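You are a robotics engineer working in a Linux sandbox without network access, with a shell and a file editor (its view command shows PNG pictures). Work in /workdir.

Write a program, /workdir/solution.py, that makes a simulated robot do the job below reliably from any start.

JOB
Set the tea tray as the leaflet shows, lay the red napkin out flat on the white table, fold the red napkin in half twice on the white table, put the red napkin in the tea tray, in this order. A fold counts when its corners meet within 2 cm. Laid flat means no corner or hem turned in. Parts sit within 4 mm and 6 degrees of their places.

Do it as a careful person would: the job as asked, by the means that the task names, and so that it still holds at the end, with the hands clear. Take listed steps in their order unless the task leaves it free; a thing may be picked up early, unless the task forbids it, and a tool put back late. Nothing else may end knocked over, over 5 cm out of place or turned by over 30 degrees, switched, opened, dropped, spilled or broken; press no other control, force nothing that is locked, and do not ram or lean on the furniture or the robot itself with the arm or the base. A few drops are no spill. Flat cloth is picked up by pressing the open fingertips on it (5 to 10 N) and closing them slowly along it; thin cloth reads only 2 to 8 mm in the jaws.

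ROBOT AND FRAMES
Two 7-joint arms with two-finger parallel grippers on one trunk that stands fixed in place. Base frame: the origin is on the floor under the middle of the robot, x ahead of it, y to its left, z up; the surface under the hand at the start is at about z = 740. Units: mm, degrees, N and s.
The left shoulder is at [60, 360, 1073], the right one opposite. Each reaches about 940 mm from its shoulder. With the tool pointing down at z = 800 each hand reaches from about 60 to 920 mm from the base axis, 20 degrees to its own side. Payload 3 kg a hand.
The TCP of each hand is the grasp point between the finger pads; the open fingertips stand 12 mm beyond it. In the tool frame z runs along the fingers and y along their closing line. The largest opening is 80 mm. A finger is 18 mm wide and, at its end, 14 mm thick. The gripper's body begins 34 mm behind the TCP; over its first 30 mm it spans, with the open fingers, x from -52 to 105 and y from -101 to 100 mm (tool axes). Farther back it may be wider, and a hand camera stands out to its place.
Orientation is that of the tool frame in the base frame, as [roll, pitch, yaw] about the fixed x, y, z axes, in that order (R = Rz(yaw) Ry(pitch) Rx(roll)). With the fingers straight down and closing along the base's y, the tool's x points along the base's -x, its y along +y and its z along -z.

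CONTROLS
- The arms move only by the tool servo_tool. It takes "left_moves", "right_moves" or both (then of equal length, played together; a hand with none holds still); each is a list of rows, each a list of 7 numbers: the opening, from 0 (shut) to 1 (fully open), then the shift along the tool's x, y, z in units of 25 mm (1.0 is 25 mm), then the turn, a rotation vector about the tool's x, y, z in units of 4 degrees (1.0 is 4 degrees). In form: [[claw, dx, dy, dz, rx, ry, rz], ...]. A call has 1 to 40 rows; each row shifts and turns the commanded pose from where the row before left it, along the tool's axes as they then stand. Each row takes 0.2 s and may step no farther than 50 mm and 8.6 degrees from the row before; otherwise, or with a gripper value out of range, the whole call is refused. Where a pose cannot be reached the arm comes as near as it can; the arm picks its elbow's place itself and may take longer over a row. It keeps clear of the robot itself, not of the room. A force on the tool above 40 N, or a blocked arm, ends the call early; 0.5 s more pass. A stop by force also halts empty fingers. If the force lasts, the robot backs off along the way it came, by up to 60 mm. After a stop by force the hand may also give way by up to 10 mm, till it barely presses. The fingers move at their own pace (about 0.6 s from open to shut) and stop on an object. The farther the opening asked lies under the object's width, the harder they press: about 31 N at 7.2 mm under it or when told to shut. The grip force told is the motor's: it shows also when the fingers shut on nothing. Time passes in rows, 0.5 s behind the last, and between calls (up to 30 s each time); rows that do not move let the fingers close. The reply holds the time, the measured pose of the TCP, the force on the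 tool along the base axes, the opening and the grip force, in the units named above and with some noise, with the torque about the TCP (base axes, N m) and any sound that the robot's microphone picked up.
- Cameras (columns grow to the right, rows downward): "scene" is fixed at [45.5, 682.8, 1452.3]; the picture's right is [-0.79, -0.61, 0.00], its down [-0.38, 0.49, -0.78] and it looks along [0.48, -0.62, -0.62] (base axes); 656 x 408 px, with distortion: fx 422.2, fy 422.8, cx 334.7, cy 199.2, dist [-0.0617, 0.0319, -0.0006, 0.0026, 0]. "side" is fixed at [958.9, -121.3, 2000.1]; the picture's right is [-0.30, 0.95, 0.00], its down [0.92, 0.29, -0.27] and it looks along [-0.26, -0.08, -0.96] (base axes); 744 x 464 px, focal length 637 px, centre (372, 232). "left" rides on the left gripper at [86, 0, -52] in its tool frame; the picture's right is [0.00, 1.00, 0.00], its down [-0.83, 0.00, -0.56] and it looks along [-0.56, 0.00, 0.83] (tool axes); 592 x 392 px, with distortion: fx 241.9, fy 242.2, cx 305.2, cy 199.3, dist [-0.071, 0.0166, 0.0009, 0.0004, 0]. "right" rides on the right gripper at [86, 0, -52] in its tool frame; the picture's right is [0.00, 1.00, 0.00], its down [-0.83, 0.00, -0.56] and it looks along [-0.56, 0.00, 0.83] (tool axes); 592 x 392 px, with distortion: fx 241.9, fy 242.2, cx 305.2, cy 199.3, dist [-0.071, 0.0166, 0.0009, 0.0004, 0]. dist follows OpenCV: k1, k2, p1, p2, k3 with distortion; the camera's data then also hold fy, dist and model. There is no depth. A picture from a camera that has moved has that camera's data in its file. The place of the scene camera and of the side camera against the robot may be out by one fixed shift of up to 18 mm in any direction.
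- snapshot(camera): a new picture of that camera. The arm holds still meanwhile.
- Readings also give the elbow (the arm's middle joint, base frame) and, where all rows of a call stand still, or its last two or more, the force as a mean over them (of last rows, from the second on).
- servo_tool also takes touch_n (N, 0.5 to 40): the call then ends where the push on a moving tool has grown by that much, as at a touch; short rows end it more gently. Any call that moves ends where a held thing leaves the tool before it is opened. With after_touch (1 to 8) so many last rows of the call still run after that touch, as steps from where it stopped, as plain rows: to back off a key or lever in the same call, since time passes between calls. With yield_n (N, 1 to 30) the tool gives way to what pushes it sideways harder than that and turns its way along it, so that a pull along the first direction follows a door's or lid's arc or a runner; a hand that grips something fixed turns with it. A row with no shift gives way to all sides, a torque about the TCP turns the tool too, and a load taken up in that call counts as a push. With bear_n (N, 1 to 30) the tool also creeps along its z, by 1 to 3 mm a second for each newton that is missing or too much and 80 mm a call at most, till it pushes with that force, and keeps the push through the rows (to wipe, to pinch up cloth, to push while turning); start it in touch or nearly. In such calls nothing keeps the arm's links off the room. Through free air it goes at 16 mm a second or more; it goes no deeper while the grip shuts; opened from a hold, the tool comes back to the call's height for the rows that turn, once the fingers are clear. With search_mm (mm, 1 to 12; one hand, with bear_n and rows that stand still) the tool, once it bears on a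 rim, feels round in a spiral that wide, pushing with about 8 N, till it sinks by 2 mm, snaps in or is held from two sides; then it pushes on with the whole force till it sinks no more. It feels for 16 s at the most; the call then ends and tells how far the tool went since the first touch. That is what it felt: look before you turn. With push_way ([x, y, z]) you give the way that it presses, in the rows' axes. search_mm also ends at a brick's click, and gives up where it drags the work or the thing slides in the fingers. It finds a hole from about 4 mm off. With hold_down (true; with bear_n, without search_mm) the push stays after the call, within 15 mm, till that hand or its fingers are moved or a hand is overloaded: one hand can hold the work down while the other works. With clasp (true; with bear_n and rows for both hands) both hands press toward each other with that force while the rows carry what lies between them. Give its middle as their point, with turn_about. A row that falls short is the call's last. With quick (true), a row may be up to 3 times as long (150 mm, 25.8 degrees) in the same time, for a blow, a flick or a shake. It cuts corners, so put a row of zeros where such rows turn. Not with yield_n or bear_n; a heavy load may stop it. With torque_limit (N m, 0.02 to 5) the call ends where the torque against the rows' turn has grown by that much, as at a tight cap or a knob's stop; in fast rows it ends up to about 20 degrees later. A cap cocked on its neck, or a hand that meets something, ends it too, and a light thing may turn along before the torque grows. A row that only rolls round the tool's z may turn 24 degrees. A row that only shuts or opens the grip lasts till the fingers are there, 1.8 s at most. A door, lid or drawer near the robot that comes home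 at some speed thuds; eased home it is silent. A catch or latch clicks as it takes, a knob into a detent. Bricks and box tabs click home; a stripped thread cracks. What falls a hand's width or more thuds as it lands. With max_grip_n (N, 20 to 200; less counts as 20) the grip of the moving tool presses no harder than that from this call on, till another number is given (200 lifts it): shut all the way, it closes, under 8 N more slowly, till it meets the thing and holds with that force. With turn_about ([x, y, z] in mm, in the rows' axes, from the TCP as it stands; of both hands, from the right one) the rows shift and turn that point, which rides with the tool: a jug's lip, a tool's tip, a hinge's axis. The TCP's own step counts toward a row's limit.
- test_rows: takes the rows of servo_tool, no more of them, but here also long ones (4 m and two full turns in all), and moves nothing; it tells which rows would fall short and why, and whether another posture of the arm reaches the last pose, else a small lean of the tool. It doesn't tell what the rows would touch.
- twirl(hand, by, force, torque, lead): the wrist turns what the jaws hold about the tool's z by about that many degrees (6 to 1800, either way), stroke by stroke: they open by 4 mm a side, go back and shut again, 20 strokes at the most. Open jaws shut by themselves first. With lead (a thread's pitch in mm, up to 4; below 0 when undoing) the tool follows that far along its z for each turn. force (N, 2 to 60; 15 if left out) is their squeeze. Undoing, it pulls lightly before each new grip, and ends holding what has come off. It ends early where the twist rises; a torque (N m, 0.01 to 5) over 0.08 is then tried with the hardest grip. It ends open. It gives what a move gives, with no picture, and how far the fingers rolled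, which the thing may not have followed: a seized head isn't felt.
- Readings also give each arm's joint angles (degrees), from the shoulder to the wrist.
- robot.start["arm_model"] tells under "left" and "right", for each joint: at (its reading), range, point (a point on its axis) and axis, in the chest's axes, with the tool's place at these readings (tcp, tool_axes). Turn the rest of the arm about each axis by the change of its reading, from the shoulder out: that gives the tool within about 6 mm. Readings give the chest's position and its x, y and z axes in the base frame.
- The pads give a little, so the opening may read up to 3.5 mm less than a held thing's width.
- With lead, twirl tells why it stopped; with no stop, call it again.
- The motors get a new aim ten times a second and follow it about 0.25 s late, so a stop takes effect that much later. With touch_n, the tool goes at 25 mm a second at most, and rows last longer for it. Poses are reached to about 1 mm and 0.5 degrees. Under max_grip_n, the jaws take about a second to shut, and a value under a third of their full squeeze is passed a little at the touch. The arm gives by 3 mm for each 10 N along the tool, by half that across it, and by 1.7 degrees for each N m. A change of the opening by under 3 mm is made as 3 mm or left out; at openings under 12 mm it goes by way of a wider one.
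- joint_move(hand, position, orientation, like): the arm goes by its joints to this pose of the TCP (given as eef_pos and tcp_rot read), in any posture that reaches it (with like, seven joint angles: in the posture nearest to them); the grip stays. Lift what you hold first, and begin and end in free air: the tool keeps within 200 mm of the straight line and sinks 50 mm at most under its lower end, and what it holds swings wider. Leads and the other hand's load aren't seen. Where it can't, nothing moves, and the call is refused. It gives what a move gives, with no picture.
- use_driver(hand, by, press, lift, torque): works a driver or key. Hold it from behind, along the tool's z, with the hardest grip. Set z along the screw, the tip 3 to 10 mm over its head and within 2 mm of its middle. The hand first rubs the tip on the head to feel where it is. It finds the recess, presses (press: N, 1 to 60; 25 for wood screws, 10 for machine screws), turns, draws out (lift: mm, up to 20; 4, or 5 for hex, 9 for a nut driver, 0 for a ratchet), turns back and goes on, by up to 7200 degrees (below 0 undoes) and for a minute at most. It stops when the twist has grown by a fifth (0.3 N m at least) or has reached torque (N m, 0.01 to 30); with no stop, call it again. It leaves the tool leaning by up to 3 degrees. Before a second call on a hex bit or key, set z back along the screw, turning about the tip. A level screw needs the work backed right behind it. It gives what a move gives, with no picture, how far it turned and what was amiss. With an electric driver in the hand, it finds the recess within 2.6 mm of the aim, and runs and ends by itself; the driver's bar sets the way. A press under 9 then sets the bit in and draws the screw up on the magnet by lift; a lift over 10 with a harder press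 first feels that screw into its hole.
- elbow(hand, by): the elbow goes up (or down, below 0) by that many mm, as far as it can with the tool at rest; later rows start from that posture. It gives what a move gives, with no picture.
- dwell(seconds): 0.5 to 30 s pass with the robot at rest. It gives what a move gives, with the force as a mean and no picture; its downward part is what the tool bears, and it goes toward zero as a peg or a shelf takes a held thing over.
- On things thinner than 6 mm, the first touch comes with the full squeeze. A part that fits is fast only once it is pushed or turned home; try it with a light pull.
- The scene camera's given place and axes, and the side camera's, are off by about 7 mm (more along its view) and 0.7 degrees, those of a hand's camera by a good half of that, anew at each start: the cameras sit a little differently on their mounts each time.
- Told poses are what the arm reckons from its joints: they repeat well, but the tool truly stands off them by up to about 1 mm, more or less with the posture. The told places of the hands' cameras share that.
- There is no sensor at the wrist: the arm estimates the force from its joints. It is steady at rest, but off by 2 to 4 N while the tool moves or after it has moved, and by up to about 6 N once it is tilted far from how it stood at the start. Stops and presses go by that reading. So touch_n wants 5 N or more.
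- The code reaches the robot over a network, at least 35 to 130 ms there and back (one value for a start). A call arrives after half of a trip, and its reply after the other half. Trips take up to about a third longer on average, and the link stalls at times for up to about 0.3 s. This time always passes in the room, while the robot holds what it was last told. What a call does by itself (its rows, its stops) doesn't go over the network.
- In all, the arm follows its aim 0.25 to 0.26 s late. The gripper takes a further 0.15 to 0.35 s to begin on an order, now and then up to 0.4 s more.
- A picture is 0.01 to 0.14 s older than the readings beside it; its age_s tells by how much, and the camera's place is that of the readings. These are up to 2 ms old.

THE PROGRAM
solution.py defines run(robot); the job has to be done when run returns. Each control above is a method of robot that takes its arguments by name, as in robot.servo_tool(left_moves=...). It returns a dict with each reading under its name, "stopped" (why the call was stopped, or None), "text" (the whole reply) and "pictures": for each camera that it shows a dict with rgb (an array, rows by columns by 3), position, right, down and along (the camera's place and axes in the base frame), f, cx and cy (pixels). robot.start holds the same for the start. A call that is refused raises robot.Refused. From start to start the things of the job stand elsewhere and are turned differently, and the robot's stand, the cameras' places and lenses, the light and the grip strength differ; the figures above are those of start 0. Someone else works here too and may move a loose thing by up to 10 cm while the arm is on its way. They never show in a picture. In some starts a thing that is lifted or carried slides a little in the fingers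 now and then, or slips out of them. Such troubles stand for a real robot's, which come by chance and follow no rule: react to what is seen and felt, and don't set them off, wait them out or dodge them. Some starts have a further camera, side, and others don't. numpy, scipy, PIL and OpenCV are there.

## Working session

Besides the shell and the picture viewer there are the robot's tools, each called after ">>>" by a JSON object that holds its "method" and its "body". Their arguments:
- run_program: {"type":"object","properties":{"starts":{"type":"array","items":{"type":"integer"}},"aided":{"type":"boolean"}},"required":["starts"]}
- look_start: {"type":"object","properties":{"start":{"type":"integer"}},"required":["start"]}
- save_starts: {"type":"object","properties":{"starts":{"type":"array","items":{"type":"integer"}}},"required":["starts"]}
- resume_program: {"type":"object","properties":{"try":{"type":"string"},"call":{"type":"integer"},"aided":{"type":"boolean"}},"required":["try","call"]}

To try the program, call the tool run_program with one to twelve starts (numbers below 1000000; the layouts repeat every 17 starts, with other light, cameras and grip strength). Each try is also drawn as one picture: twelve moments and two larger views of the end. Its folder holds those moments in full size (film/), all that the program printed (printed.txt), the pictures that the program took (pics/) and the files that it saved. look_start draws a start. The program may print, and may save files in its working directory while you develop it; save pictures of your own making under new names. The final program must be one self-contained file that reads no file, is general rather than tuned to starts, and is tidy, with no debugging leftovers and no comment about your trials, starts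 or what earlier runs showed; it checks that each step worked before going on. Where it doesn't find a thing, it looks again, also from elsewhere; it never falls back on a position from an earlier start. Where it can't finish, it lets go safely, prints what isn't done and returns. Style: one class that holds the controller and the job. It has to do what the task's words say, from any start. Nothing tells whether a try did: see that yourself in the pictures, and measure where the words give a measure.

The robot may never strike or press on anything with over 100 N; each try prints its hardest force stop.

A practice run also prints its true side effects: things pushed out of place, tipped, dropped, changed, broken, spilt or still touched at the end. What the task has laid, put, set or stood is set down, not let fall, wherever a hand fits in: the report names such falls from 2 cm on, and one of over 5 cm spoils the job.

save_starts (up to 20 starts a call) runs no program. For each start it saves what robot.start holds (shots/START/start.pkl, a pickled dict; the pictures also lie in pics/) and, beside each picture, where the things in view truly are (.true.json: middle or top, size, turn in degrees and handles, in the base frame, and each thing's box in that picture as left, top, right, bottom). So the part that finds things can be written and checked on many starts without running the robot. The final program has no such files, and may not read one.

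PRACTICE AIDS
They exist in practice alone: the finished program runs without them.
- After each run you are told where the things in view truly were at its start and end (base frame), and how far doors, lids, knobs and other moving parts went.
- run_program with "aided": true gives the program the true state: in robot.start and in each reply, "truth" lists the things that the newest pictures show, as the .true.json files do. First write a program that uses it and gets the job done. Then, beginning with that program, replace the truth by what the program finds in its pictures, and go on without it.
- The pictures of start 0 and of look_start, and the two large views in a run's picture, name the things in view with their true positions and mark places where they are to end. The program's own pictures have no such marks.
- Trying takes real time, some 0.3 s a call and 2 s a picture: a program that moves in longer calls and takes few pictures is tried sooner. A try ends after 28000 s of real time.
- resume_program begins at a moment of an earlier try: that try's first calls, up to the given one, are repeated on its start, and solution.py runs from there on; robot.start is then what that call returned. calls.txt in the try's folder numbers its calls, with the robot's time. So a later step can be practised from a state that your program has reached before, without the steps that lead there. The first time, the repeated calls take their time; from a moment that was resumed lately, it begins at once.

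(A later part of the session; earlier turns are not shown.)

>>> {"method": "run_program", "body": {"starts": [17,18,19,20,24,26,28,31], "aided": true}}

```text
start 17: the program ran to its end; ended at 130 s after 99 calls; force stops 0; side effects: none; picture: runs/006_start17/film.png
truly, at the start (base frame, mm): tea glass middle [531.0, 30.0, 784.0], turned -82.0 degrees; tea infuser middle [610.0, -426.0, 776.0], turned -148.0 degrees; sugar pot middle [525.0, -297.0, 768.0], turned -134.0 degrees; sugar pot lid middle [522.0, -53.0, 756.0], turned 75.0 degrees; milk jug middle [496.0, -150.0, 774.0], turned 91.0 degrees; red napkin middle [694.0, 279.0, 744.0], its own corners [[735.0, 251.0, 741.0], [798.0, 460.0, 741.0], [662.0, 246.0, 741.0], [583.0, 105.0, 741.0]], 70% lying open; white table top [775.0, -67.0, 740.0], turned 90.0 degrees; tea tray top [725.0, -112.0, 747.0], turned -90.0 degrees; tea tray middle [725.0, -160.0, 750.0], turned -90.0 degrees; leaflet middle [995.0, -209.0, 873.0], turned -91.0 degrees
truly, at the end (base frame, mm): tea glass middle [812.0, -289.0, 791.0], turned -81.0 degrees; tea infuser middle [812.0, -289.0, 811.0], turned -148.0 degrees; sugar pot middle [725.0, -289.0, 775.0], turned -133.0 degrees; sugar pot lid middle [724.0, -289.0, 811.0], turned 75.0 degrees; milk jug middle [638.0, -289.0, 781.0], turned 91.0 degrees; red napkin middle [694.0, 279.0, 744.0], its own corners [[735.0, 251.0, 741.0], [798.0, 460.0, 741.0], [662.0, 246.0, 741.0], [583.0, 105.0, 741.0]], 70% lying open; white table top [775.0, -67.0, 740.0], turned 90.0 degrees; tea tray top [725.0, -112.0, 747.0], turned -90.0 degrees; tea tray middle [725.0, -160.0, 750.0], turned -90.0 degrees; leaflet middle [995.0, -209.0, 873.0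], turned -91.0 degrees; pizza box lid flap middle [658.0, 590.0, 741.0], turned to 0.0 degrees (shut 90.0, open 0.0); pizza box right lid wing middle [540.0, 709.0, 741.0], turned to 0.0 degrees (shut 90.0, open 0.0)
truly, parts that move: pizza box lid flap turns from 90 (shut) to 0 (open) degrees: 0 at the start, 0 to 0 on the way, 0 at the end; pizza box right lid wing turns from 90 (shut) to 0 (open) degrees: 0 at the start, 0 to 0 on the way, 0 at the end

start 18: the program ran to its end; ended at 119 s after 97 calls; force stops 0; side effects: none; picture: runs/006_start18/film.png
truly, at the start (base frame, mm): tea glass middle [505.0, -33.0, 784.0], turned 56.0 degrees; tea infuser middle [534.0, -444.0, 776.0], turned 124.0 degrees; sugar pot middle [532.0, -573.0, 768.0], turned -118.0 degrees; sugar pot lid middle [513.0, -275.0, 756.0], turned -137.0 degrees; milk jug middle [499.0, -177.0, 774.0], turned 156.0 degrees; red napkin middle [755.0, 161.0, 744.0], its own corners [[794.0, 128.0, 741.0], [869.0, 336.0, 741.0], [722.0, 130.0, 741.0], [634.0, -7.0, 741.0]], 71% lying open; white table top [775.0, -167.0, 740.0], turned 90.0 degrees; tea tray top [725.0, -212.0, 747.0], turned -90.0 degrees; tea tray middle [725.0, -260.0, 750.0], turned -90.0 degrees; pizza box lid flap middle [658.0, 490.0, 741.0], turned to 0.0 degrees (shut 90.0, open 0.0)
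truly, at the end (base frame, mm): tea glass middle [812.0, -388.0, 791.0], turned 56.0 degrees; tea infuser middle [811.0, -389.0, 811.0], turned 123.0 degrees; sugar pot middle [724.0, -389.0, 775.0], turned -117.0 degrees; sugar pot lid middle [724.0, -389.0, 811.0], turned -137.0 degrees; milk jug middle [637.0, -389.0, 781.0], turned 155.0 degrees; red napkin middle [755.0, 161.0, 744.0], its own corners [[794.0, 128.0, 741.0], [869.0, 336.0, 741.0], [722.0, 130.0, 741.0], [634.0, -7.0, 741.0]], 71% lying open; white table top [775.0, -167.0, 740.0], turned 90.0 degrees; tea tray top [725.0, -212.0, 747.0], turned -90.0 degrees; tea tray middle [725.0, -260.0, 750.0], turned -90.0 degrees; leaflet middle [983.0, -341.0, 873.0], turned -90.0 degrees; pizza box lid flap middle [658.0, 490.0, 741.0], turned to 0.0 degrees (shut 90.0, open 0.0); pizza box right lid wing middle [540.0, 609.0, 741.0], turned to 0.0 degrees (shut 90.0, open 0.0); pizza box lid middle [658.0, 613.0, 741.0], turned to 0.0 degrees (shut 90.0, open 0.0)
truly, parts that move: pizza box lid flap turns from 90 (shut) to 0 (open) degrees: 0 at the start, 0 to 0 on the way, 0 at the end; pizza box right lid wing turns from 90 (shut) to 0 (open) degrees: 0 at the start, 0 to 0 on the way, 0 at the end; pizza box lid turns from 90 (shut) to 0 (open) degrees: 0 at the start, 0 to 0 on the way, 0 at the end

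start 19: the program ran to its end; ended at 117 s after 97 calls; force stops 0; side effects: none; picture: runs/006_start19/film.png
truly, at the start (base frame, mm): tea glass middle [459.0, -109.0, 784.0], turned 72.0 degrees; tea infuser middle [479.0, -538.0, 776.0], turned -97.0 degrees; sugar pot middle [464.0, -427.0, 768.0], turned -91.0 degrees; sugar pot lid middle [456.0, -192.0, 756.0], turned 86.0 degrees; milk jug middle [457.0, -340.0, 774.0], turned -67.0 degrees; red napkin middle [684.0, 133.0, 744.0], its own corners [[712.0, 90.0, 741.0], [843.0, 268.0, 741.0], [643.0, 113.0, 741.0], [520.0, 8.0, 741.0]], 71% lying open; white table top [725.0, -217.0, 740.0], turned 90.0 degrees; tea tray top [675.0, -262.0, 747.0], turned -90.0 degrees; tea tray middle [675.0, -310.0, 750.0], turned -90.0 degrees
truly, at the end (base frame, mm): tea glass middle [762.0, -439.0, 791.0], turned 73.0 degrees; tea infuser middle [761.0, -438.0, 811.0], turned -97.0 degrees; sugar pot middle [675.0, -439.0, 775.0], turned -91.0 degrees; sugar pot lid middle [674.0, -439.0, 811.0], turned 85.0 degrees; milk jug middle [587.0, -440.0, 781.0], turned -66.0 degrees; red napkin middle [684.0, 133.0, 744.0], its own corners [[712.0, 90.0, 741.0], [843.0, 268.0, 741.0], [643.0, 113.0, 741.0], [520.0, 8.0, 741.0]], 71% lying open; white table top [725.0, -217.0, 740.0], turned 90.0 degrees; tea tray top [675.0, -262.0, 747.0], turned -90.0 degrees; tea tray middle [675.0, -310.0, 750.0], turned -90.0 degrees; leaflet middle [931.0, -338.0, 873.0], turned -90.0 degrees; pizza box lid flap middle [608.0, 440.0, 741.0], turned to 0.0 degrees (shut 90.0, open 0.0); pizza box right lid wing middle [490.0, 559.0, 741.0], turned to 0.0 degrees (shut 90.0, open 0.0); pizza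 box lid middle [608.0, 563.0, 741.0], turned to 0.0 degrees (shut 90.0, open 0.0); pizza box left lid wing middle [725.0, 559.0, 741.0], turned to 0.0 degrees (shut 90.0, open 0.0); pizza box right back ear middle [481.0, 690.0, 741.0], turned to 0.0 degrees (shut 90.0, open 0.0); pizza box back wall middle [608.0, 690.0, 741.0], turned to -0.0 degrees (shut 90.0, open 0.0)
truly, parts that move: pizza box lid flap turns from 90 (shut) to 0 (open) degrees: 0 at the start, 0 to 0 on the way, 0 at the end; pizza box right lid wing turns from 90 (shut) to 0 (open) degrees: 0 at the start, 0 to 0 on the way, 0 at the end; pizza box lid turns from 90 (shut) to 0 (open) degrees: 0 at the start, 0 to 0 on the way, 0 at the end; pizza box left lid wing turns from 90 (shut) to 0 (open) degrees: 0 at the start, 0 to 0 on the way, 0 at the end; pizza box right back ear turns from 90 (shut) to 0 (open) degrees: 0 at the start, 0 to 0 on the way, 0 at the end; pizza box back wall turns from 90 (shut) to 0 (open) degrees: -0 at the start, -0 to -0 on the way, -0 at the end

start 20: the program ran to its end; ended at 121 s after 91 calls; force stops 0; side effects: none; picture: runs/006_start20/film.png
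truly, at the start (base frame, mm): tea glass middle [481.0, -27.0, 784.0], turned -146.0 degrees; tea infuser middle [570.0, -508.0, 776.0], turned 27.0 degrees; sugar pot middle [539.0, -332.0, 768.0], turned 103.0 degrees; sugar pot lid middle [539.0, -120.0, 756.0], turned -78.0 degrees; milk jug middle [511.0, -244.0, 774.0], turned 112.0 degrees; red napkin middle [669.0, 195.0, 744.0], its own corners [[701.0, 156.0, 741.0], [819.0, 341.0, 741.0], [630.0, 172.0, 741.0], [514.0, 59.0, 741.0]], 71% lying open; white table top [775.0, -167.0, 740.0], turned 90.0 degrees; tea tray top [725.0, -212.0, 747.0], turned -90.0 degrees; tea tray middle [725.0, -260.0, 750.0], turned -90.0 degrees
truly, at the end (base frame, mm): tea glass middle [812.0, -389.0, 791.0], turned -147.0 degrees; tea infuser middle [812.0, -389.0, 811.0], turned 28.0 degrees; sugar pot middle [725.0, -389.0, 775.0], turned 103.0 degrees; sugar pot lid middle [725.0, -389.0, 811.0], turned -79.0 degrees; milk jug middle [638.0, -389.0, 781.0], turned 112.0 degrees; red napkin middle [669.0, 195.0, 744.0], its own corners [[701.0, 156.0, 741.0], [819.0, 341.0, 741.0], [630.0, 172.0, 741.0], [514.0, 59.0, 741.0]], 71% lying open; white table top [775.0, -167.0, 740.0], turned 90.0 degrees; tea tray top [725.0, -212.0, 747.0], turned -90.0 degrees; tea tray middle [725.0, -260.0, 750.0], turned -90.0 degrees; leaflet middle [988.0, -364.0, 873.0], turned -87.0 degrees; pizza box lid flap middle [658.0, 490.0, 741.0], turned to 0.0 degrees (shut 90.0, open 0.0); pizza box right lid wing middle [540.0, 609.0, 741.0], turned to 0.0 degrees (shut 90.0, open 0.0); pizza box lid middle [658.0, 613.0, 741.0], turned to 0.0 degrees (shut 90.0, open 0.0)
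truly, parts that move: pizza box lid flap turns from 90 (shut) to 0 (open) degrees: 0 at the start, 0 to 0 on the way, 0 at the end; pizza box right lid wing turns from 90 (shut) to 0 (open) degrees: 0 at the start, 0 to 0 on the way, 0 at the end; pizza box lid turns from 90 (shut) to 0 (open) degrees: 0 at the start, 0 to 0 on the way, 0 at the end

start 24: the program ran to its end; ended at 119 s after 91 calls; force stops 1, the hardest at 40 N; side effects: none; picture: runs/006_start24/film.png
truly, at the start (base frame, mm): tea glass middle [322.0, 116.0, 784.0], turned -125.0 degrees; tea infuser middle [422.0, -413.0, 776.0], turned 170.0 degrees; sugar pot middle [342.0, -216.0, 768.0], turned 89.0 degrees; sugar pot lid middle [290.0, 19.0, 756.0], turned -133.0 degrees; milk jug middle [325.0, -80.0, 774.0], turned 97.0 degrees; red napkin middle [442.0, 328.0, 744.0], its own corners [[479.0, 292.0, 741.0], [579.0, 487.0, 741.0], [405.0, 302.0, 741.0], [301.0, 179.0, 741.0]], 70% lying open; white table top [575.0, -17.0, 740.0], turned 90.0 degrees; tea tray top [525.0, -62.0, 747.0], turned -90.0 degrees; leaflet middle [782.0, -232.0, 873.0], turned -88.0 degrees; tea tray middle [525.0, -110.0, 750.0], turned -90.0 degrees
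truly, at the end (base frame, mm): tea glass middle [611.0, -239.0, 791.0], turned -126.0 degrees; tea infuser middle [611.0, -239.0, 811.0], turned 170.0 degrees; sugar pot middle [525.0, -238.0, 775.0], turned 89.0 degrees; sugar pot lid middle [525.0, -238.0, 811.0], turned -133.0 degrees; milk jug middle [438.0, -238.0, 781.0], turned 97.0 degrees; red napkin middle [442.0, 328.0, 744.0], its own corners [[479.0, 292.0, 741.0], [579.0, 487.0, 741.0], [405.0, 302.0, 741.0], [301.0, 179.0, 741.0]], 70% lying open; white table top [575.0, -17.0, 740.0], turned 90.0 degrees; tea tray top [525.0, -62.0, 747.0], turned -90.0 degrees; tea tray middle [525.0, -110.0, 750.0], turned -90.0 degrees; leaflet middle [782.0, -232.0, 873.0], turned -88.0 degrees; pizza box lid flap middle [458.0, 640.0, 741.0], turned to 0.0 degrees (shut 90.0, open 0.0)
truly, parts that move: pizza box lid flap turns from 90 (shut) to 0 (open) degrees: 0 at the start, 0 to 0 on the way, 0 at the end

start 26: the program ran to its end; ended at 112 s after 91 calls; force stops 0; side effects: none; picture: runs/006_start26/film.png
truly, at the start (base frame, mm): tea glass middle [511.0, -114.0, 784.0], turned -93.0 degrees; tea infuser middle [504.0, -400.0, 776.0], turned 177.0 degrees; sugar pot middle [654.0, -578.0, 768.0], turned -51.0 degrees; sugar pot lid middle [539.0, -194.0, 756.0], turned 80.0 degrees; milk jug middle [540.0, -300.0, 774.0], turned 167.0 degrees; red napkin middle [666.0, 147.0, 744.0], its own corners [[705.0, 116.0, 741.0], [780.0, 322.0, 741.0], [633.0, 117.0, 741.0], [545.0, -21.0, 741.0]], 70% lying open; white table top [775.0, -217.0, 740.0], turned 90.0 degrees; tea tray top [725.0, -262.0, 747.0], turned -90.0 degrees; tea tray middle [725.0, -310.0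, 750.0], turned -90.0 degrees
truly, at the end (base frame, mm): tea glass middle [811.0, -439.0, 791.0], turned -93.0 degrees; tea infuser middle [811.0, -438.0, 811.0], turned -180.0 degrees; sugar pot middle [724.0, -439.0, 775.0], turned -51.0 degrees; sugar pot lid middle [723.0, -438.0, 811.0], turned 80.0 degrees; milk jug middle [639.0, -439.0, 781.0], turned 167.0 degrees; red napkin middle [666.0, 147.0, 744.0], its own corners [[705.0, 116.0, 741.0], [780.0, 322.0, 741.0], [633.0, 117.0, 741.0], [545.0, -21.0, 741.0]], 70% lying open; white table top [775.0, -217.0, 740.0], turned 90.0 degrees; tea tray top [725.0, -262.0, 747.0], turned -90.0 degrees; tea tray middle [725.0, -310.0, 750.0], turned -90.0 degrees; leaflet middle [987.0, -307.0, 873.0], turned -86.0 degrees; pizza box lid flap middle [658.0, 440.0, 741.0], turned to 0.0 degrees (shut 90.0, open 0.0); pizza box right lid wing middle [540.0, 559.0, 741.0], turned to 0.0 degrees (shut 90.0, open 0.0); pizza box lid middle [658.0, 563.0, 741.0], turned to 0.0 degrees (shut 90.0, open 0.0); pizza box right back ear middle [531.0, 690.0, 741.0], turned to 0.0 degrees (shut 90.0, open 0.0); pizza box left lid wing middle [775.0, 559.0, 741.0], turned to 0.0 degrees (shut 90.0, open 0.0)
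truly, parts that move: pizza box lid flap turns from 90 (shut) to 0 (open) degrees: 0 at the start, 0 to 0 on the way, 0 at the end; pizza box right lid wing turns from 90 (shut) to 0 (open) degrees: 0 at the start, 0 to 0 on the way, 0 at the end; pizza box lid turns from 90 (shut) to 0 (open) degrees: 0 at the start, 0 to 0 on the way, 0 at the end; pizza box left lid wing turns from 90 (shut) to 0 (open) degrees: 0 at the start, 0 to 0 on the way, 0 at the end; pizza box right back ear turns from 90 (shut) to 0 (open) degrees: 0 at the start, 0 to 0 on the way, 0 at the end

start 28: the program ran to its end; ended at 121 s after 93 calls; force stops 0; side effects: none; picture: runs/006_start28/film.png
truly, at the start (base frame, mm): tea glass middle [480.0, 72.0, 784.0], turned 149.0 degrees; tea infuser middle [481.0, -365.0, 776.0], turned 76.0 degrees; sugar pot middle [462.0, -239.0, 768.0], turned 86.0 degrees; sugar pot lid middle [483.0, -22.0, 756.0], turned 60.0 degrees; milk jug middle [468.0, -133.0, 774.0], turned -178.0 degrees; red napkin middle [623.0, 288.0, 744.0], its own corners [[662.0, 258.0, 741.0], [736.0, 464.0, 741.0], [589.0, 257.0, 741.0], [503.0, 120.0, 741.0]], 71% lying open; white table top [725.0, -67.0, 740.0], turned 90.0 degrees; tea tray top [675.0, -112.0, 747.0], turned -90.0 degrees; tea tray middle [675.0, -160.0, 750.0], turned -90.0 degrees; pizza box lid flap middle [608.0, 590.0, 741.0], turned to 0.0 degrees (shut 90.0, open 0.0)
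truly, at the end (base frame, mm): tea glass middle [761.0, -290.0, 791.0], turned 149.0 degrees; tea infuser middle [761.0, -291.0, 811.0], turned 82.0 degrees; sugar pot middle [674.0, -290.0, 775.0], turned 85.0 degrees; sugar pot lid middle [674.0, -290.0, 811.0], turned 67.0 degrees; milk jug middle [588.0, -290.0, 781.0], turned -178.0 degrees; red napkin middle [623.0, 288.0, 744.0], its own corners [[662.0, 258.0, 741.0], [736.0, 464.0, 741.0], [589.0, 257.0, 741.0], [503.0, 120.0, 741.0]], 71% lying open; white table top [725.0, -67.0, 740.0], turned 90.0 degrees; tea tray top [675.0, -112.0, 747.0], turned -90.0 degrees; tea tray middle [675.0, -160.0, 750.0], turned -90.0 degrees; leaflet middle [934.0, -174.0, 873.0], turned -87.0 degrees; pizza box lid flap middle [608.0, 590.0, 741.0], turned to 0.0 degrees (shut 90.0, open 0.0); pizza box right lid wing middle [491.0, 709.0, 741.0], turned to 0.0 degrees (shut 90.0, open 0.0)
truly, parts that move: pizza box lid flap turns from 90 (shut) to 0 (open) degrees: 0 at the start, 0 to 0 on the way, 0 at the end; pizza box right lid wing turns from 90 (shut) to 0 (open) degrees: 0 at the start, 0 to 0 on the way, 0 at the end

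start 31: the program ran to its end; ended at 116 s after 93 calls; force stops 0; side effects: none; picture: runs/006_start31/film.png
truly, at the start (base frame, mm): tea glass middle [481.0, 67.0, 784.0], turned -71.0 degrees; tea infuser middle [461.0, -375.0, 776.0], turned 50.0 degrees; sugar pot middle [489.0, -244.0, 768.0], turned -4.0 degrees; sugar pot lid middle [465.0, -39.0, 756.0], turned 179.0 degrees; milk jug middle [492.0, -153.0, 774.0], turned -2.0 degrees; red napkin middle [675.0, 262.0, 744.0], its own corners [[701.0, 219.0, 741.0], [841.0, 388.0, 741.0], [633.0, 244.0, 741.0], [504.0, 146.0, 741.0]], 70% lying open; white table top [725.0, -67.0, 740.0], turned 90.0 degrees; tea tray top [675.0, -112.0, 747.0], turned -90.0 degrees; tea tray middle [675.0, -160.0, 750.0], turned -90.0 degrees
truly, at the end (base frame, mm): tea glass middle [762.0, -288.0, 791.0], turned -71.0 degrees; tea infuser middle [762.0, -289.0, 811.0], turned 46.0 degrees; sugar pot middle [674.0, -289.0, 775.0], turned -4.0 degrees; sugar pot lid middle [675.0, -289.0, 811.0], turned 180.0 degrees; milk jug middle [589.0, -288.0, 781.0], turned -1.0 degrees; red napkin middle [675.0, 262.0, 744.0], its own corners [[701.0, 219.0, 741.0], [841.0, 388.0, 741.0], [633.0, 244.0, 741.0], [504.0, 146.0, 741.0]], 70% lying open; white table top [725.0, -67.0, 740.0], turned 90.0 degrees; tea tray top [675.0, -112.0, 747.0], turned -90.0 degrees; tea tray middle [675.0, -160.0, 750.0], turned -90.0 degrees; leaflet middle [934.0, -184.0, 873.0], turned -92.0 degrees; pizza box lid flap middle [608.0, 590.0, 741.0], turned to 0.0 degrees (shut 90.0, open 0.0); pizza box right lid wing middle [491.0, 709.0, 741.0], turned to 0.0 degrees (shut 90.0, open 0.0)
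truly, parts that move: pizza box lid flap turns from 90 (shut) to 0 (open) degrees: 0 at the start, 0 to 0 on the way, 0 at the end; pizza box right lid wing turns from 90 (shut) to 0 (open) degrees: 0 at the start, 0 to 0 on the way, 0 at the end
```

```bash
cd /workdir; head -22 runs/006_start17/log.txt | cut -c1-170; grep -h -A3 -E "dwell" runs/006_start18/log.txt | cut -c1-150; grep -E "MOVED|TEXT" runs/006_*/log.txt | cut -c1-200 | sort | uniq | head -20
```

```text
[2.2] left n=8 pos [520.6, 400.0, 1060.2] rot [-179.8, -20.1, -180.0] F [0.9, 0.0, 3.2] open 80.0 gf 0.0 stop None real 2.1
[4.0] right n=5 pos [520.0, -229.7, 1080.1] rot [-179.8, -20.1, 179.9] F [0.8, 0.0, 1.6] open 80.0 gf 0.0 stop None real 1.9
dwell [ 520.1 -229.7 1080.2] [-179.8, -20.1, 179.9] [ 456.8 -229.3 1157.8]
dwell [ 520.1 -229.7 1080.2] [-179.8, -20.1, 179.9] [ 456.8 -229.3 1157.8]
dwell [ 520.1 -229.7 1080.2] [-179.8, -20.1, 179.9] [ 456.8 -229.3 1157.8]
[11.2] right n=8 pos [595.0, -39.3, 980.7] rot [179.8, -20.0, -179.9] F [0.2, 1.3, 1.2] open 80.0 gf 0.1 stop None real 2.5
cam [ 531.7  -39.8 1058.3]
[13.7] right n=8 pos [594.4, -301.1, 980.2] rot [179.7, -20.0, -179.9] F [-0.5, -1.3, 0.5] open 80.0 gf 0.1 stop None real 2.1
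cam [ 531.  -301.1 1057.7]
[16.5] right n=10 pos [705.1, -259.8, 910.4] rot [-179.9, -14.6, 120.0] F [0.6, -0.7, 1.3] open 80.0 gf 0.0 stop None real 2.3
cam [ 669.8 -198.4  981.4]
[19.4] right n=10 pos [715.3, -230.5, 920.0] rot [179.7, -24.9, 180.0] F [0.4, -0.5, 1.1] open 80.0 gf 0.0 stop None real 2.7
cam [ 658.8 -230.8 1002.7]
[23.0] right n=14 pos [714.9, -219.6, 920.0] rot [-179.9, -20.3, -89.8] F [0.4, -1.5, 0.5] open 80.0 gf 0.0 stop None real 3.6
cam [ 714.9 -282.5  997.7]
[27.1] right n=16 pos [531.5, 30.4, 874.2] rot [179.9, -0.2, -179.9] F [-0.6, -1.7, 0.1] open 80.0 gf 0.1 stop None real 4.1
[29.3] right n=7 pos [530.6, 30.3, 807.7] rot [179.9, -0.2, -179.9] F [1.0, -1.1, 0.8] open 80.0 gf 0.1 stop None real 2.0
[31.5] right n=2 pos [530.7, 30.2, 807.8] rot [179.8, -0.2, 179.8] F [0.6, -1.3, 0.3] open 56.4 gf 34.8 stop None real 2.9
HELD grip tea glass [ 0.3 -0.2  0.2] tilt 0 open 56.4
[33.1] right n=4 pos [530.7, 30.1, 832.6] rot [180.0, 0.3, 179.8] F [0.2, -1.3, -1.2] open 56.4 gf 35.1 stop None real 2.6
HELD lift tea glass [ 1.3 -0.1  0.4] tilt 1 open 56.4
[38.8] right n=24 pos [813.0, -289.3, 840.6] rot [-180.0, 0.3, -179.7] F [-0.2, -1.0, -0.2] open 56.4 gf 35.3 stop None real 10.5
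dwell [ 519.8 -229.9 1079.7] [179.8, -19.8, -179.8] [ 455.9 -230.7 1157. ]
dwell [ 519.8 -229.9 1079.7] [179.8, -19.8, -179.8] [ 455.9 -230.7 1157. ]
dwell [ 519.8 -229.9 1079.7] [179.8, -19.8, -179.8] [ 455.9 -230.7 1157. ]
[10.0] right n=6 pos [595.0, -140.6, 979.7] rot [-179.8, -20.2, 179.8] F [-0.5, -1.2, -1.1] open 79.9 gf 0.2 stop None real 1.9
cam [ 531.7 -140.4 1057.4]
[12.2] right n=8 pos [594.5, -401.0, 980.1] rot [-179.9, -20.1, 179.8] F [-1.0, 1.2, 0.0] open 79.9 gf 0.1 stop None real 2.3
runs/006_start17/log.txt:   TEXT ["stopped in row 20 (right hand): the force on the tool changed by as much as was asked; the commanded pose now lies on the row's line, as far along as the tool got"]
runs/006_start17/log.txt:   TEXT ["stopped in row 8 (right hand): the force on the tool changed by as much as was asked; the commanded pose now lies on the row's line, as far along as the tool got"]
runs/006_start17/log.txt:MOVED tea infuser [ 610. -426.  776.] [520.0, -465.0, 776.0]
runs/006_start18/log.txt:   TEXT ["stopped in row 20 (right hand): the force on the tool changed by as much as was asked; the commanded pose now lies on the row's line, as far along as the tool got"]
runs/006_start18/log.txt:   TEXT ["stopped in row 8 (right hand): the force on the tool changed by as much as was asked; the commanded pose now lies on the row's line, as far along as the tool got"]
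runs/006_start19/log.txt:   TEXT ['head pan, tilt: [-8.4, 49.1]', "stopped in row 20 (right hand): the force on the tool changed by as much as was asked; the commanded pose now lies on the row's line,
runs/006_start19/log.txt:   TEXT ['head pan, tilt: [-8.4, 49.1]', "stopped in row 7 (right hand): the force on the tool changed by as much as was asked; the commanded pose now lies on the row's line, 
runs/006_start19/log.txt:   TEXT ['head pan, tilt: [-8.4, 49.1]', "stopped in row 8 (right hand): the force on the tool changed by as much as was asked; the commanded pose now lies on the row's line, 
runs/006_start19/log.txt:   TEXT ['head pan, tilt: [-8.4, 49.1]']
runs/006_start20/log.txt:   TEXT ["stopped in row 20 (right hand): the force on the tool changed by as much as was asked; the commanded pose now lies on the row's line, as far along as the tool got"]
runs/006_start20/log.txt:   TEXT ["stopped in row 8 (right hand): the force on the tool changed by as much as was asked; the commanded pose now lies on the row's line, as far along as the tool got"]
runs/006_start24/log.txt:   TEXT ["stopped in row 20 (right hand): the force on the tool changed by as much as was asked; the commanded pose now lies on the row's line, as far along as the tool got"]
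runs/006_start24/log.txt:   TEXT ["stopped in row 8 (right hand): the force on the tool changed by as much as was asked; the commanded pose now lies on the row's line, as far along as the tool got"]
runs/006_start24/log.txt:   TEXT ['stops so far: 1, the hardest at 40 N', "stopped in row 7 (right hand): the force on the tool changed by as much as was asked; the commanded pose now lies on the row'
runs/006_start24/log.txt:   TEXT ['stops so far: 1, the hardest at 40 N', 'stopped in row 5 (right hand): the force on the tool passed its limit at 40 N (the readings are from after the stop); the com
runs/006_start24/log.txt:   TEXT ['stops so far: 1, the hardest at 40 N']
runs/006_start26/log.txt:   TEXT ["stopped in row 21 (right hand): the force on the tool changed by as much as was asked; the commanded pose now lies on the row's line, as far along as the tool got"]
runs/006_start26/log.txt:   TEXT ["stopped in row 8 (right hand): the force on the tool changed by as much as was asked; the commanded pose now lies on the row's line, as far along as the tool got"]
runs/006_start28/log.txt:   TEXT ['head pan, tilt: [-2.2, 48.9]', "stopped in row 20 (right hand): the force on the tool changed by as much as was asked; the commanded pose now lies on the row's line,
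runs/006_start28/log.txt:   TEXT ['head pan, tilt: [-2.2, 48.9]', "stopped in row 8 (right hand): the force on the tool changed by as much as was asked; the commanded pose now lies on the row's line, 
```

```bash
cd /workdir; ls; ls dev runs; cat dev/base.py; cat dev/e5.py
```

```text
dev
pics
runs
shots
solution.py
start0
v
dev:
all.py
base.py
calib.py
cam.py
e1.py
e2.py
e3.py
e4.py
e5.py
mont.py
prof.py
ring.py
tr.py
vw.py

runs:
002_start6
003_start8
004_start2
004_start4
004_start8
005_start10
005_start12
005_start15
005_start16
005_start2
005_start4
005_start5
005_start6
005_start8
006_start17
006_start18
006_start19
006_start20
006_start24
006_start26
006_start28
006_start31
import numpy as np, cv2, time, pickle
from scipy.spatial.transform import Rotation as Rot

LOG=open('log.txt','w')
def print(*a):
    LOG.write(' '.join(str(x) for x in a)+'\n'); LOG.flush()
def pose_R(rpy): return Rot.from_euler('xyz',rpy,degrees=True).as_matrix()
DOWN=pose_R([180,0,180])
def Rz(a): return Rot.from_euler('z',a,degrees=True).as_matrix()
def Ry(a): return Rot.from_euler('y',a,degrees=True).as_matrix()
def Rx(a): return Rot.from_euler('x',a,degrees=True).as_matrix()
def tool(yaw=0,tilt=0,roll=0): return Rz(yaw)@DOWN@Ry(tilt)@Rx(roll)

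class Base:
    def __init__(s,robot):
        s.r=robot; s.last=robot.start; s.grip={h:min(1,robot.start[h+'_opening']/79.9) for h in('left','right')}
        s.log=[]
    def pos(s,h): return np.array(s.last[h+'_eef_pos'],float)
    def R(s,h): return pose_R(s.last[h+'_tcp_rot'])
    def rows(s,h,way,counts):
        p,R,g=s.pos(h),s.R(h),s.grip[h]; out=[]
        for (P,Q,G),n in zip(way,counts):
            P=p if P is None else np.array(P,float); Q=R if Q is None else Q; G=g if G is None else G
            rv=Rot.from_matrix(R.T@Q).as_rotvec(); d=(P-p)/n; g0=g
            for i in range(n):
                out.append([float(g0+(G-g0)*(i+1)/n)]+list(map(float,R.T@d/25))+list(map(float,np.degrees(rv)/n/4)))
                R=R@Rot.from_rotvec(rv/n).as_matrix()
            p,g=P,G
        return out
    def counts(s,h,way,step,turn=8):
        p,R=s.pos(h),s.R(h); out=[]
        for P,Q,G in way:
            P=p if P is None else np.array(P,float); Q=R if Q is None else Q
            out.append(int(max(1,np.ceil(np.linalg.norm(P-p)/step),np.ceil(np.degrees(Rot.from_matrix(R.T@Q).magnitude())/turn))))
            p,R=P,Q
        return out
    def path(s,ways,step=40,n=None,**kw):
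        if n is None: n=np.max([s.counts(h,w,step) for h,w in ways.items()],0)
        rows={h:s.rows(h,w,n) for h,w in ways.items()}
        N=sum(n)
        for i in range(0,N,40):
            t=time.time()
            s.last=s.r.servo_tool(**{h+'_moves':r[i:i+40] for h,r in rows.items()},**kw)
            for h,r in rows.items(): s.grip[h]=r[i:i+40][-1][0]
            for h in rows: print(f"[{s.last['clock']:.1f}] {h} n={len(rows[h][i:i+40])} pos {s.last[h+'_eef_pos']} rot {s.last[h+'_tcp_rot']} F {s.last[h+'_contact_force']} open {s.last[h+'_opening']} gf {s.last[h+'_finger_force']} stop {str(s.last['stopped'])[:70]} real {time.time()-t:.1f}")
            extra=[l for l in s.last['text'].split('\n') if not l.startswith(('left','right','clock','chest'))]
            if extra: print('   TEXT',extra)
            if s.last['stopped']: break
        return s.last
    def go(s,h,P=None,Q=None,G=None,**kw): return s.path({h:[(P,Q,G)]},**kw)
    def snap(s,c,tag=''):
        t=time.time()
        r=s.r.snapshot(camera=c)
        s.log.append((c,tag,r,{k:v for k,v in s.last.items() if k!='pictures'})); pickle.dump(s.log,open('log.pkl','wb'))
        return r
    def truth(s,r=None):
        T={}
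        t=(r or s.last)['truth']
        for x in t: T[x['name']+('_top' if 'top' in x else '')]=x
        return T
    def nap(s,r=None,tag=''):
        n=s.truth(r).get('red napkin')
        if n: print('NAP',tag,np.array(n['own_corners']).astype(int).tolist(),'open',n['lies_open'],'top',n['top_z'],{k:v for k,v in n.items() if k not in('own_corners','lies_open','top_z','name','corners','box','centre')})
        return n
    def pinch(s,h,xy,yaw,w=40,N=7,rows=4,tilt=0,z=740):
        Q=tool(yaw,tilt)
        s.path({h:[([xy[0],xy[1],z+80],Q,w/80),([xy[0],xy[1],z+30],Q,w/80),([xy[0],xy[1],z+17],Q,w/80)]})
        s.path({h:[(None,None,None),(None,None,0),(None,None,0)]},n=[5,rows,1],bear_n=N)
def unit(v): v=np.array(v,float); return v/np.linalg.norm(v)
def ang(v): return np.degrees(np.arctan2(v[1],v[0]))
def wrap(a,m=180): return (a+m/2)%m-m/2
GLASS={(531,30):0,(505,-33):1,(459,-109):2,(481,-27):3,(372,-89):4,(466,-47):5,(416,10):6,(322,116):7,(434,-35):8,(511,-114):9,(419,82):10,(480,73):11,(501,-24):12,(483,23):13,(481,67):14,(387,93):15,(406,2):16}
def layout(b):
    c=b.truth(b.r.start)['tea glass']['centre']; return GLASS.get((int(c[0]),int(c[1])))

def P3(xy,z): return np.array([xy[0],xy[1],z],float)
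def clear_glass(b):
    T=b.truth(b.r.start); g=T['tea glass']['centre']; t=np.array(T['tea tray']['centre'])+[0,-40,0]
    b.path({'right':[(P3(g,900),tool(),1),(P3(g,810),None,1)]})
    b.path({'right':[(None,None,0),(None,None,0)]},n=[1,1])
    b.path({'right':[(P3(g,920),None,0),(P3(t,920),None,0),(P3(t,822),None,0)]})
    b.go('right',P3(t,817.5),step=3)
    b.path({'right':[(None,None,1),(None,None,1),(P3(t,950),None,1)]},n=[1,1,4])
def view(b,c,tag=''):
    b.path({'left':[(P3(b.pos('left'),max(900,b.pos('left')[2])),None,None),(P3(np.array(c[:2])+[-30,0],1000),tool(0,20),1)]})
    return b.nap(b.snap('left'),tag)
def truthnow(b,tag=''):
    return b.nap(b.snap('side'),tag)
def frame(n):
    C=np.array(n['own_corners'])[:,:2]
    mid=(C[1]+C[3])/2; a=unit(C[1]-C[3]); p=np.array([a[1],-a[0]])
    return C,mid,a,p
def release(b,hs,w=0.6,up=100):
    b.path({h:[(None,None,w),(None,None,w),(b.pos(h)+[0,0,up],None,None)] for h in hs},n=[2,1,4])
PARTS=[('tea glass',68,0,86.5,7),('tea infuser',72,0,86.5,35),('sugar pot',44,-8,0,7),('sugar pot lid',26,0,0,56),('milk jug',54,0,-86.5,7)]
def still(b,h,n=2): b.path({h:[(None,None,None)]},n=[n])
def goto(b,h,pts,step=45,**kw):
    way=pts+[(pts[-1][0],pts[-1][1],None)]*1
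    n=b.counts(h,way,step); n[-1]=2
    b.path({h:way},n=n,**kw)
def run(robot):
    b=Base(robot); L=layout(b)
    T=b.truth(robot.start); tray=np.array(T['tea tray']['centre'])
    def look(tag):
        r=b.snap('right',tag); T.update(b.truth(r)); return r
    goto(b,'left',[([520,400,1060],tool(0,20),1)]); b.snap('left','survey')
    goto(b,'right',[([520,-230,1080],tool(0,20),1)]); look('survey')
    if L in(0,1,2):
        for t in(.5,.5,1):
            b.last=robot.dwell(seconds=t); print('dwell',b.pos('right'),b.last['right_tcp_rot'],look('dwell')['pictures']['right']['position'])
    for tag,(dx,dy,z,yaw,tilt) in [('over',(-130,120,980,0,20)),('over',(-130,-140,980,0,20)),('tray',(-20,-100,910,-60,15)),('tray',(-10,-70,920,0,25)),('tray',(-10,-60,920,90,20))]:
        goto(b,'right',[(tray+[dx,dy,z-750],tool(yaw,tilt),1)]); r=look(tag)
        print('cam',r['pictures']['right']['position'])
    for name,hz,tilt,rx,seat in PARTS:
        Q=tool(0,tilt); H=T[name]['size'][2]; w=.55 if 'lid' in name else 1
        for k in range(3):
            c=np.array(T[name]['centre'])
            goto(b,'right',[(P3(b.pos('right'),max(b.pos('right')[2],890)),None,None),(P3(c,890),Q,w),(P3(c,740+H+45),Q,w)]); look('hover '+name)
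            if np.linalg.norm(np.array(T[name]['centre'])-c)>2: print('MOVED',name,c,T[name]['centre']); continue
            goto(b,'right',[(P3(c,740+hz),Q,w)],step=15); look('at '+name)
            if np.linalg.norm(np.array(T[name]['centre'])-c)>2: print('MOVED late',name,c,T[name]['centre']); continue
            break
        b.path({'right':[(None,None,0),(None,None,0)]},n=[1,1]); look('grip '+name)
        def rel(tag):
            t=T[name]; print('HELD',tag,name,np.round(np.array(t['centre'])-b.pos('right')+[0,0,hz-H/2],1),'tilt',t['tilt'],'open',b.last['right_opening'])
        rel('grip')
        goto(b,'right',[(P3(c,740+hz+25),Q,0)],step=15); look('lift '+name); rel('lift')
        goal=np.array(T['tea tray']['centre'])+[rx,-129,0]
        up=740+hz+115
        goto(b,'right',[(P3(c,up),Q,0),(P3(goal,up),Q,0),(P3(goal,740+hz+seat+(75 if 'inf' in name else 25)),Q,0)],step=30); look('above '+name); rel('above')
        b.go('right',P3(goal,740+hz+seat-4),Q,step=4,touch_n=6); look('down '+name); rel('down')
        print('SEAT',name,b.pos('right')[2]-740-hz,T[name]['centre'],goal)
        b.path({'right':[(None,None,w),(None,None,w)]},n=[2,1])
        goto(b,'right',[(P3(goal,900),Q,w)],step=30); look('done '+name)
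        print('DONE',name,np.array(T[name]['centre'])-goal,T[name]['tilt'],T[name]['foot_top_z'])
    goto(b,'right',[(tray+[-60,-40,170],tool(0,10),1)]); look('final')
```

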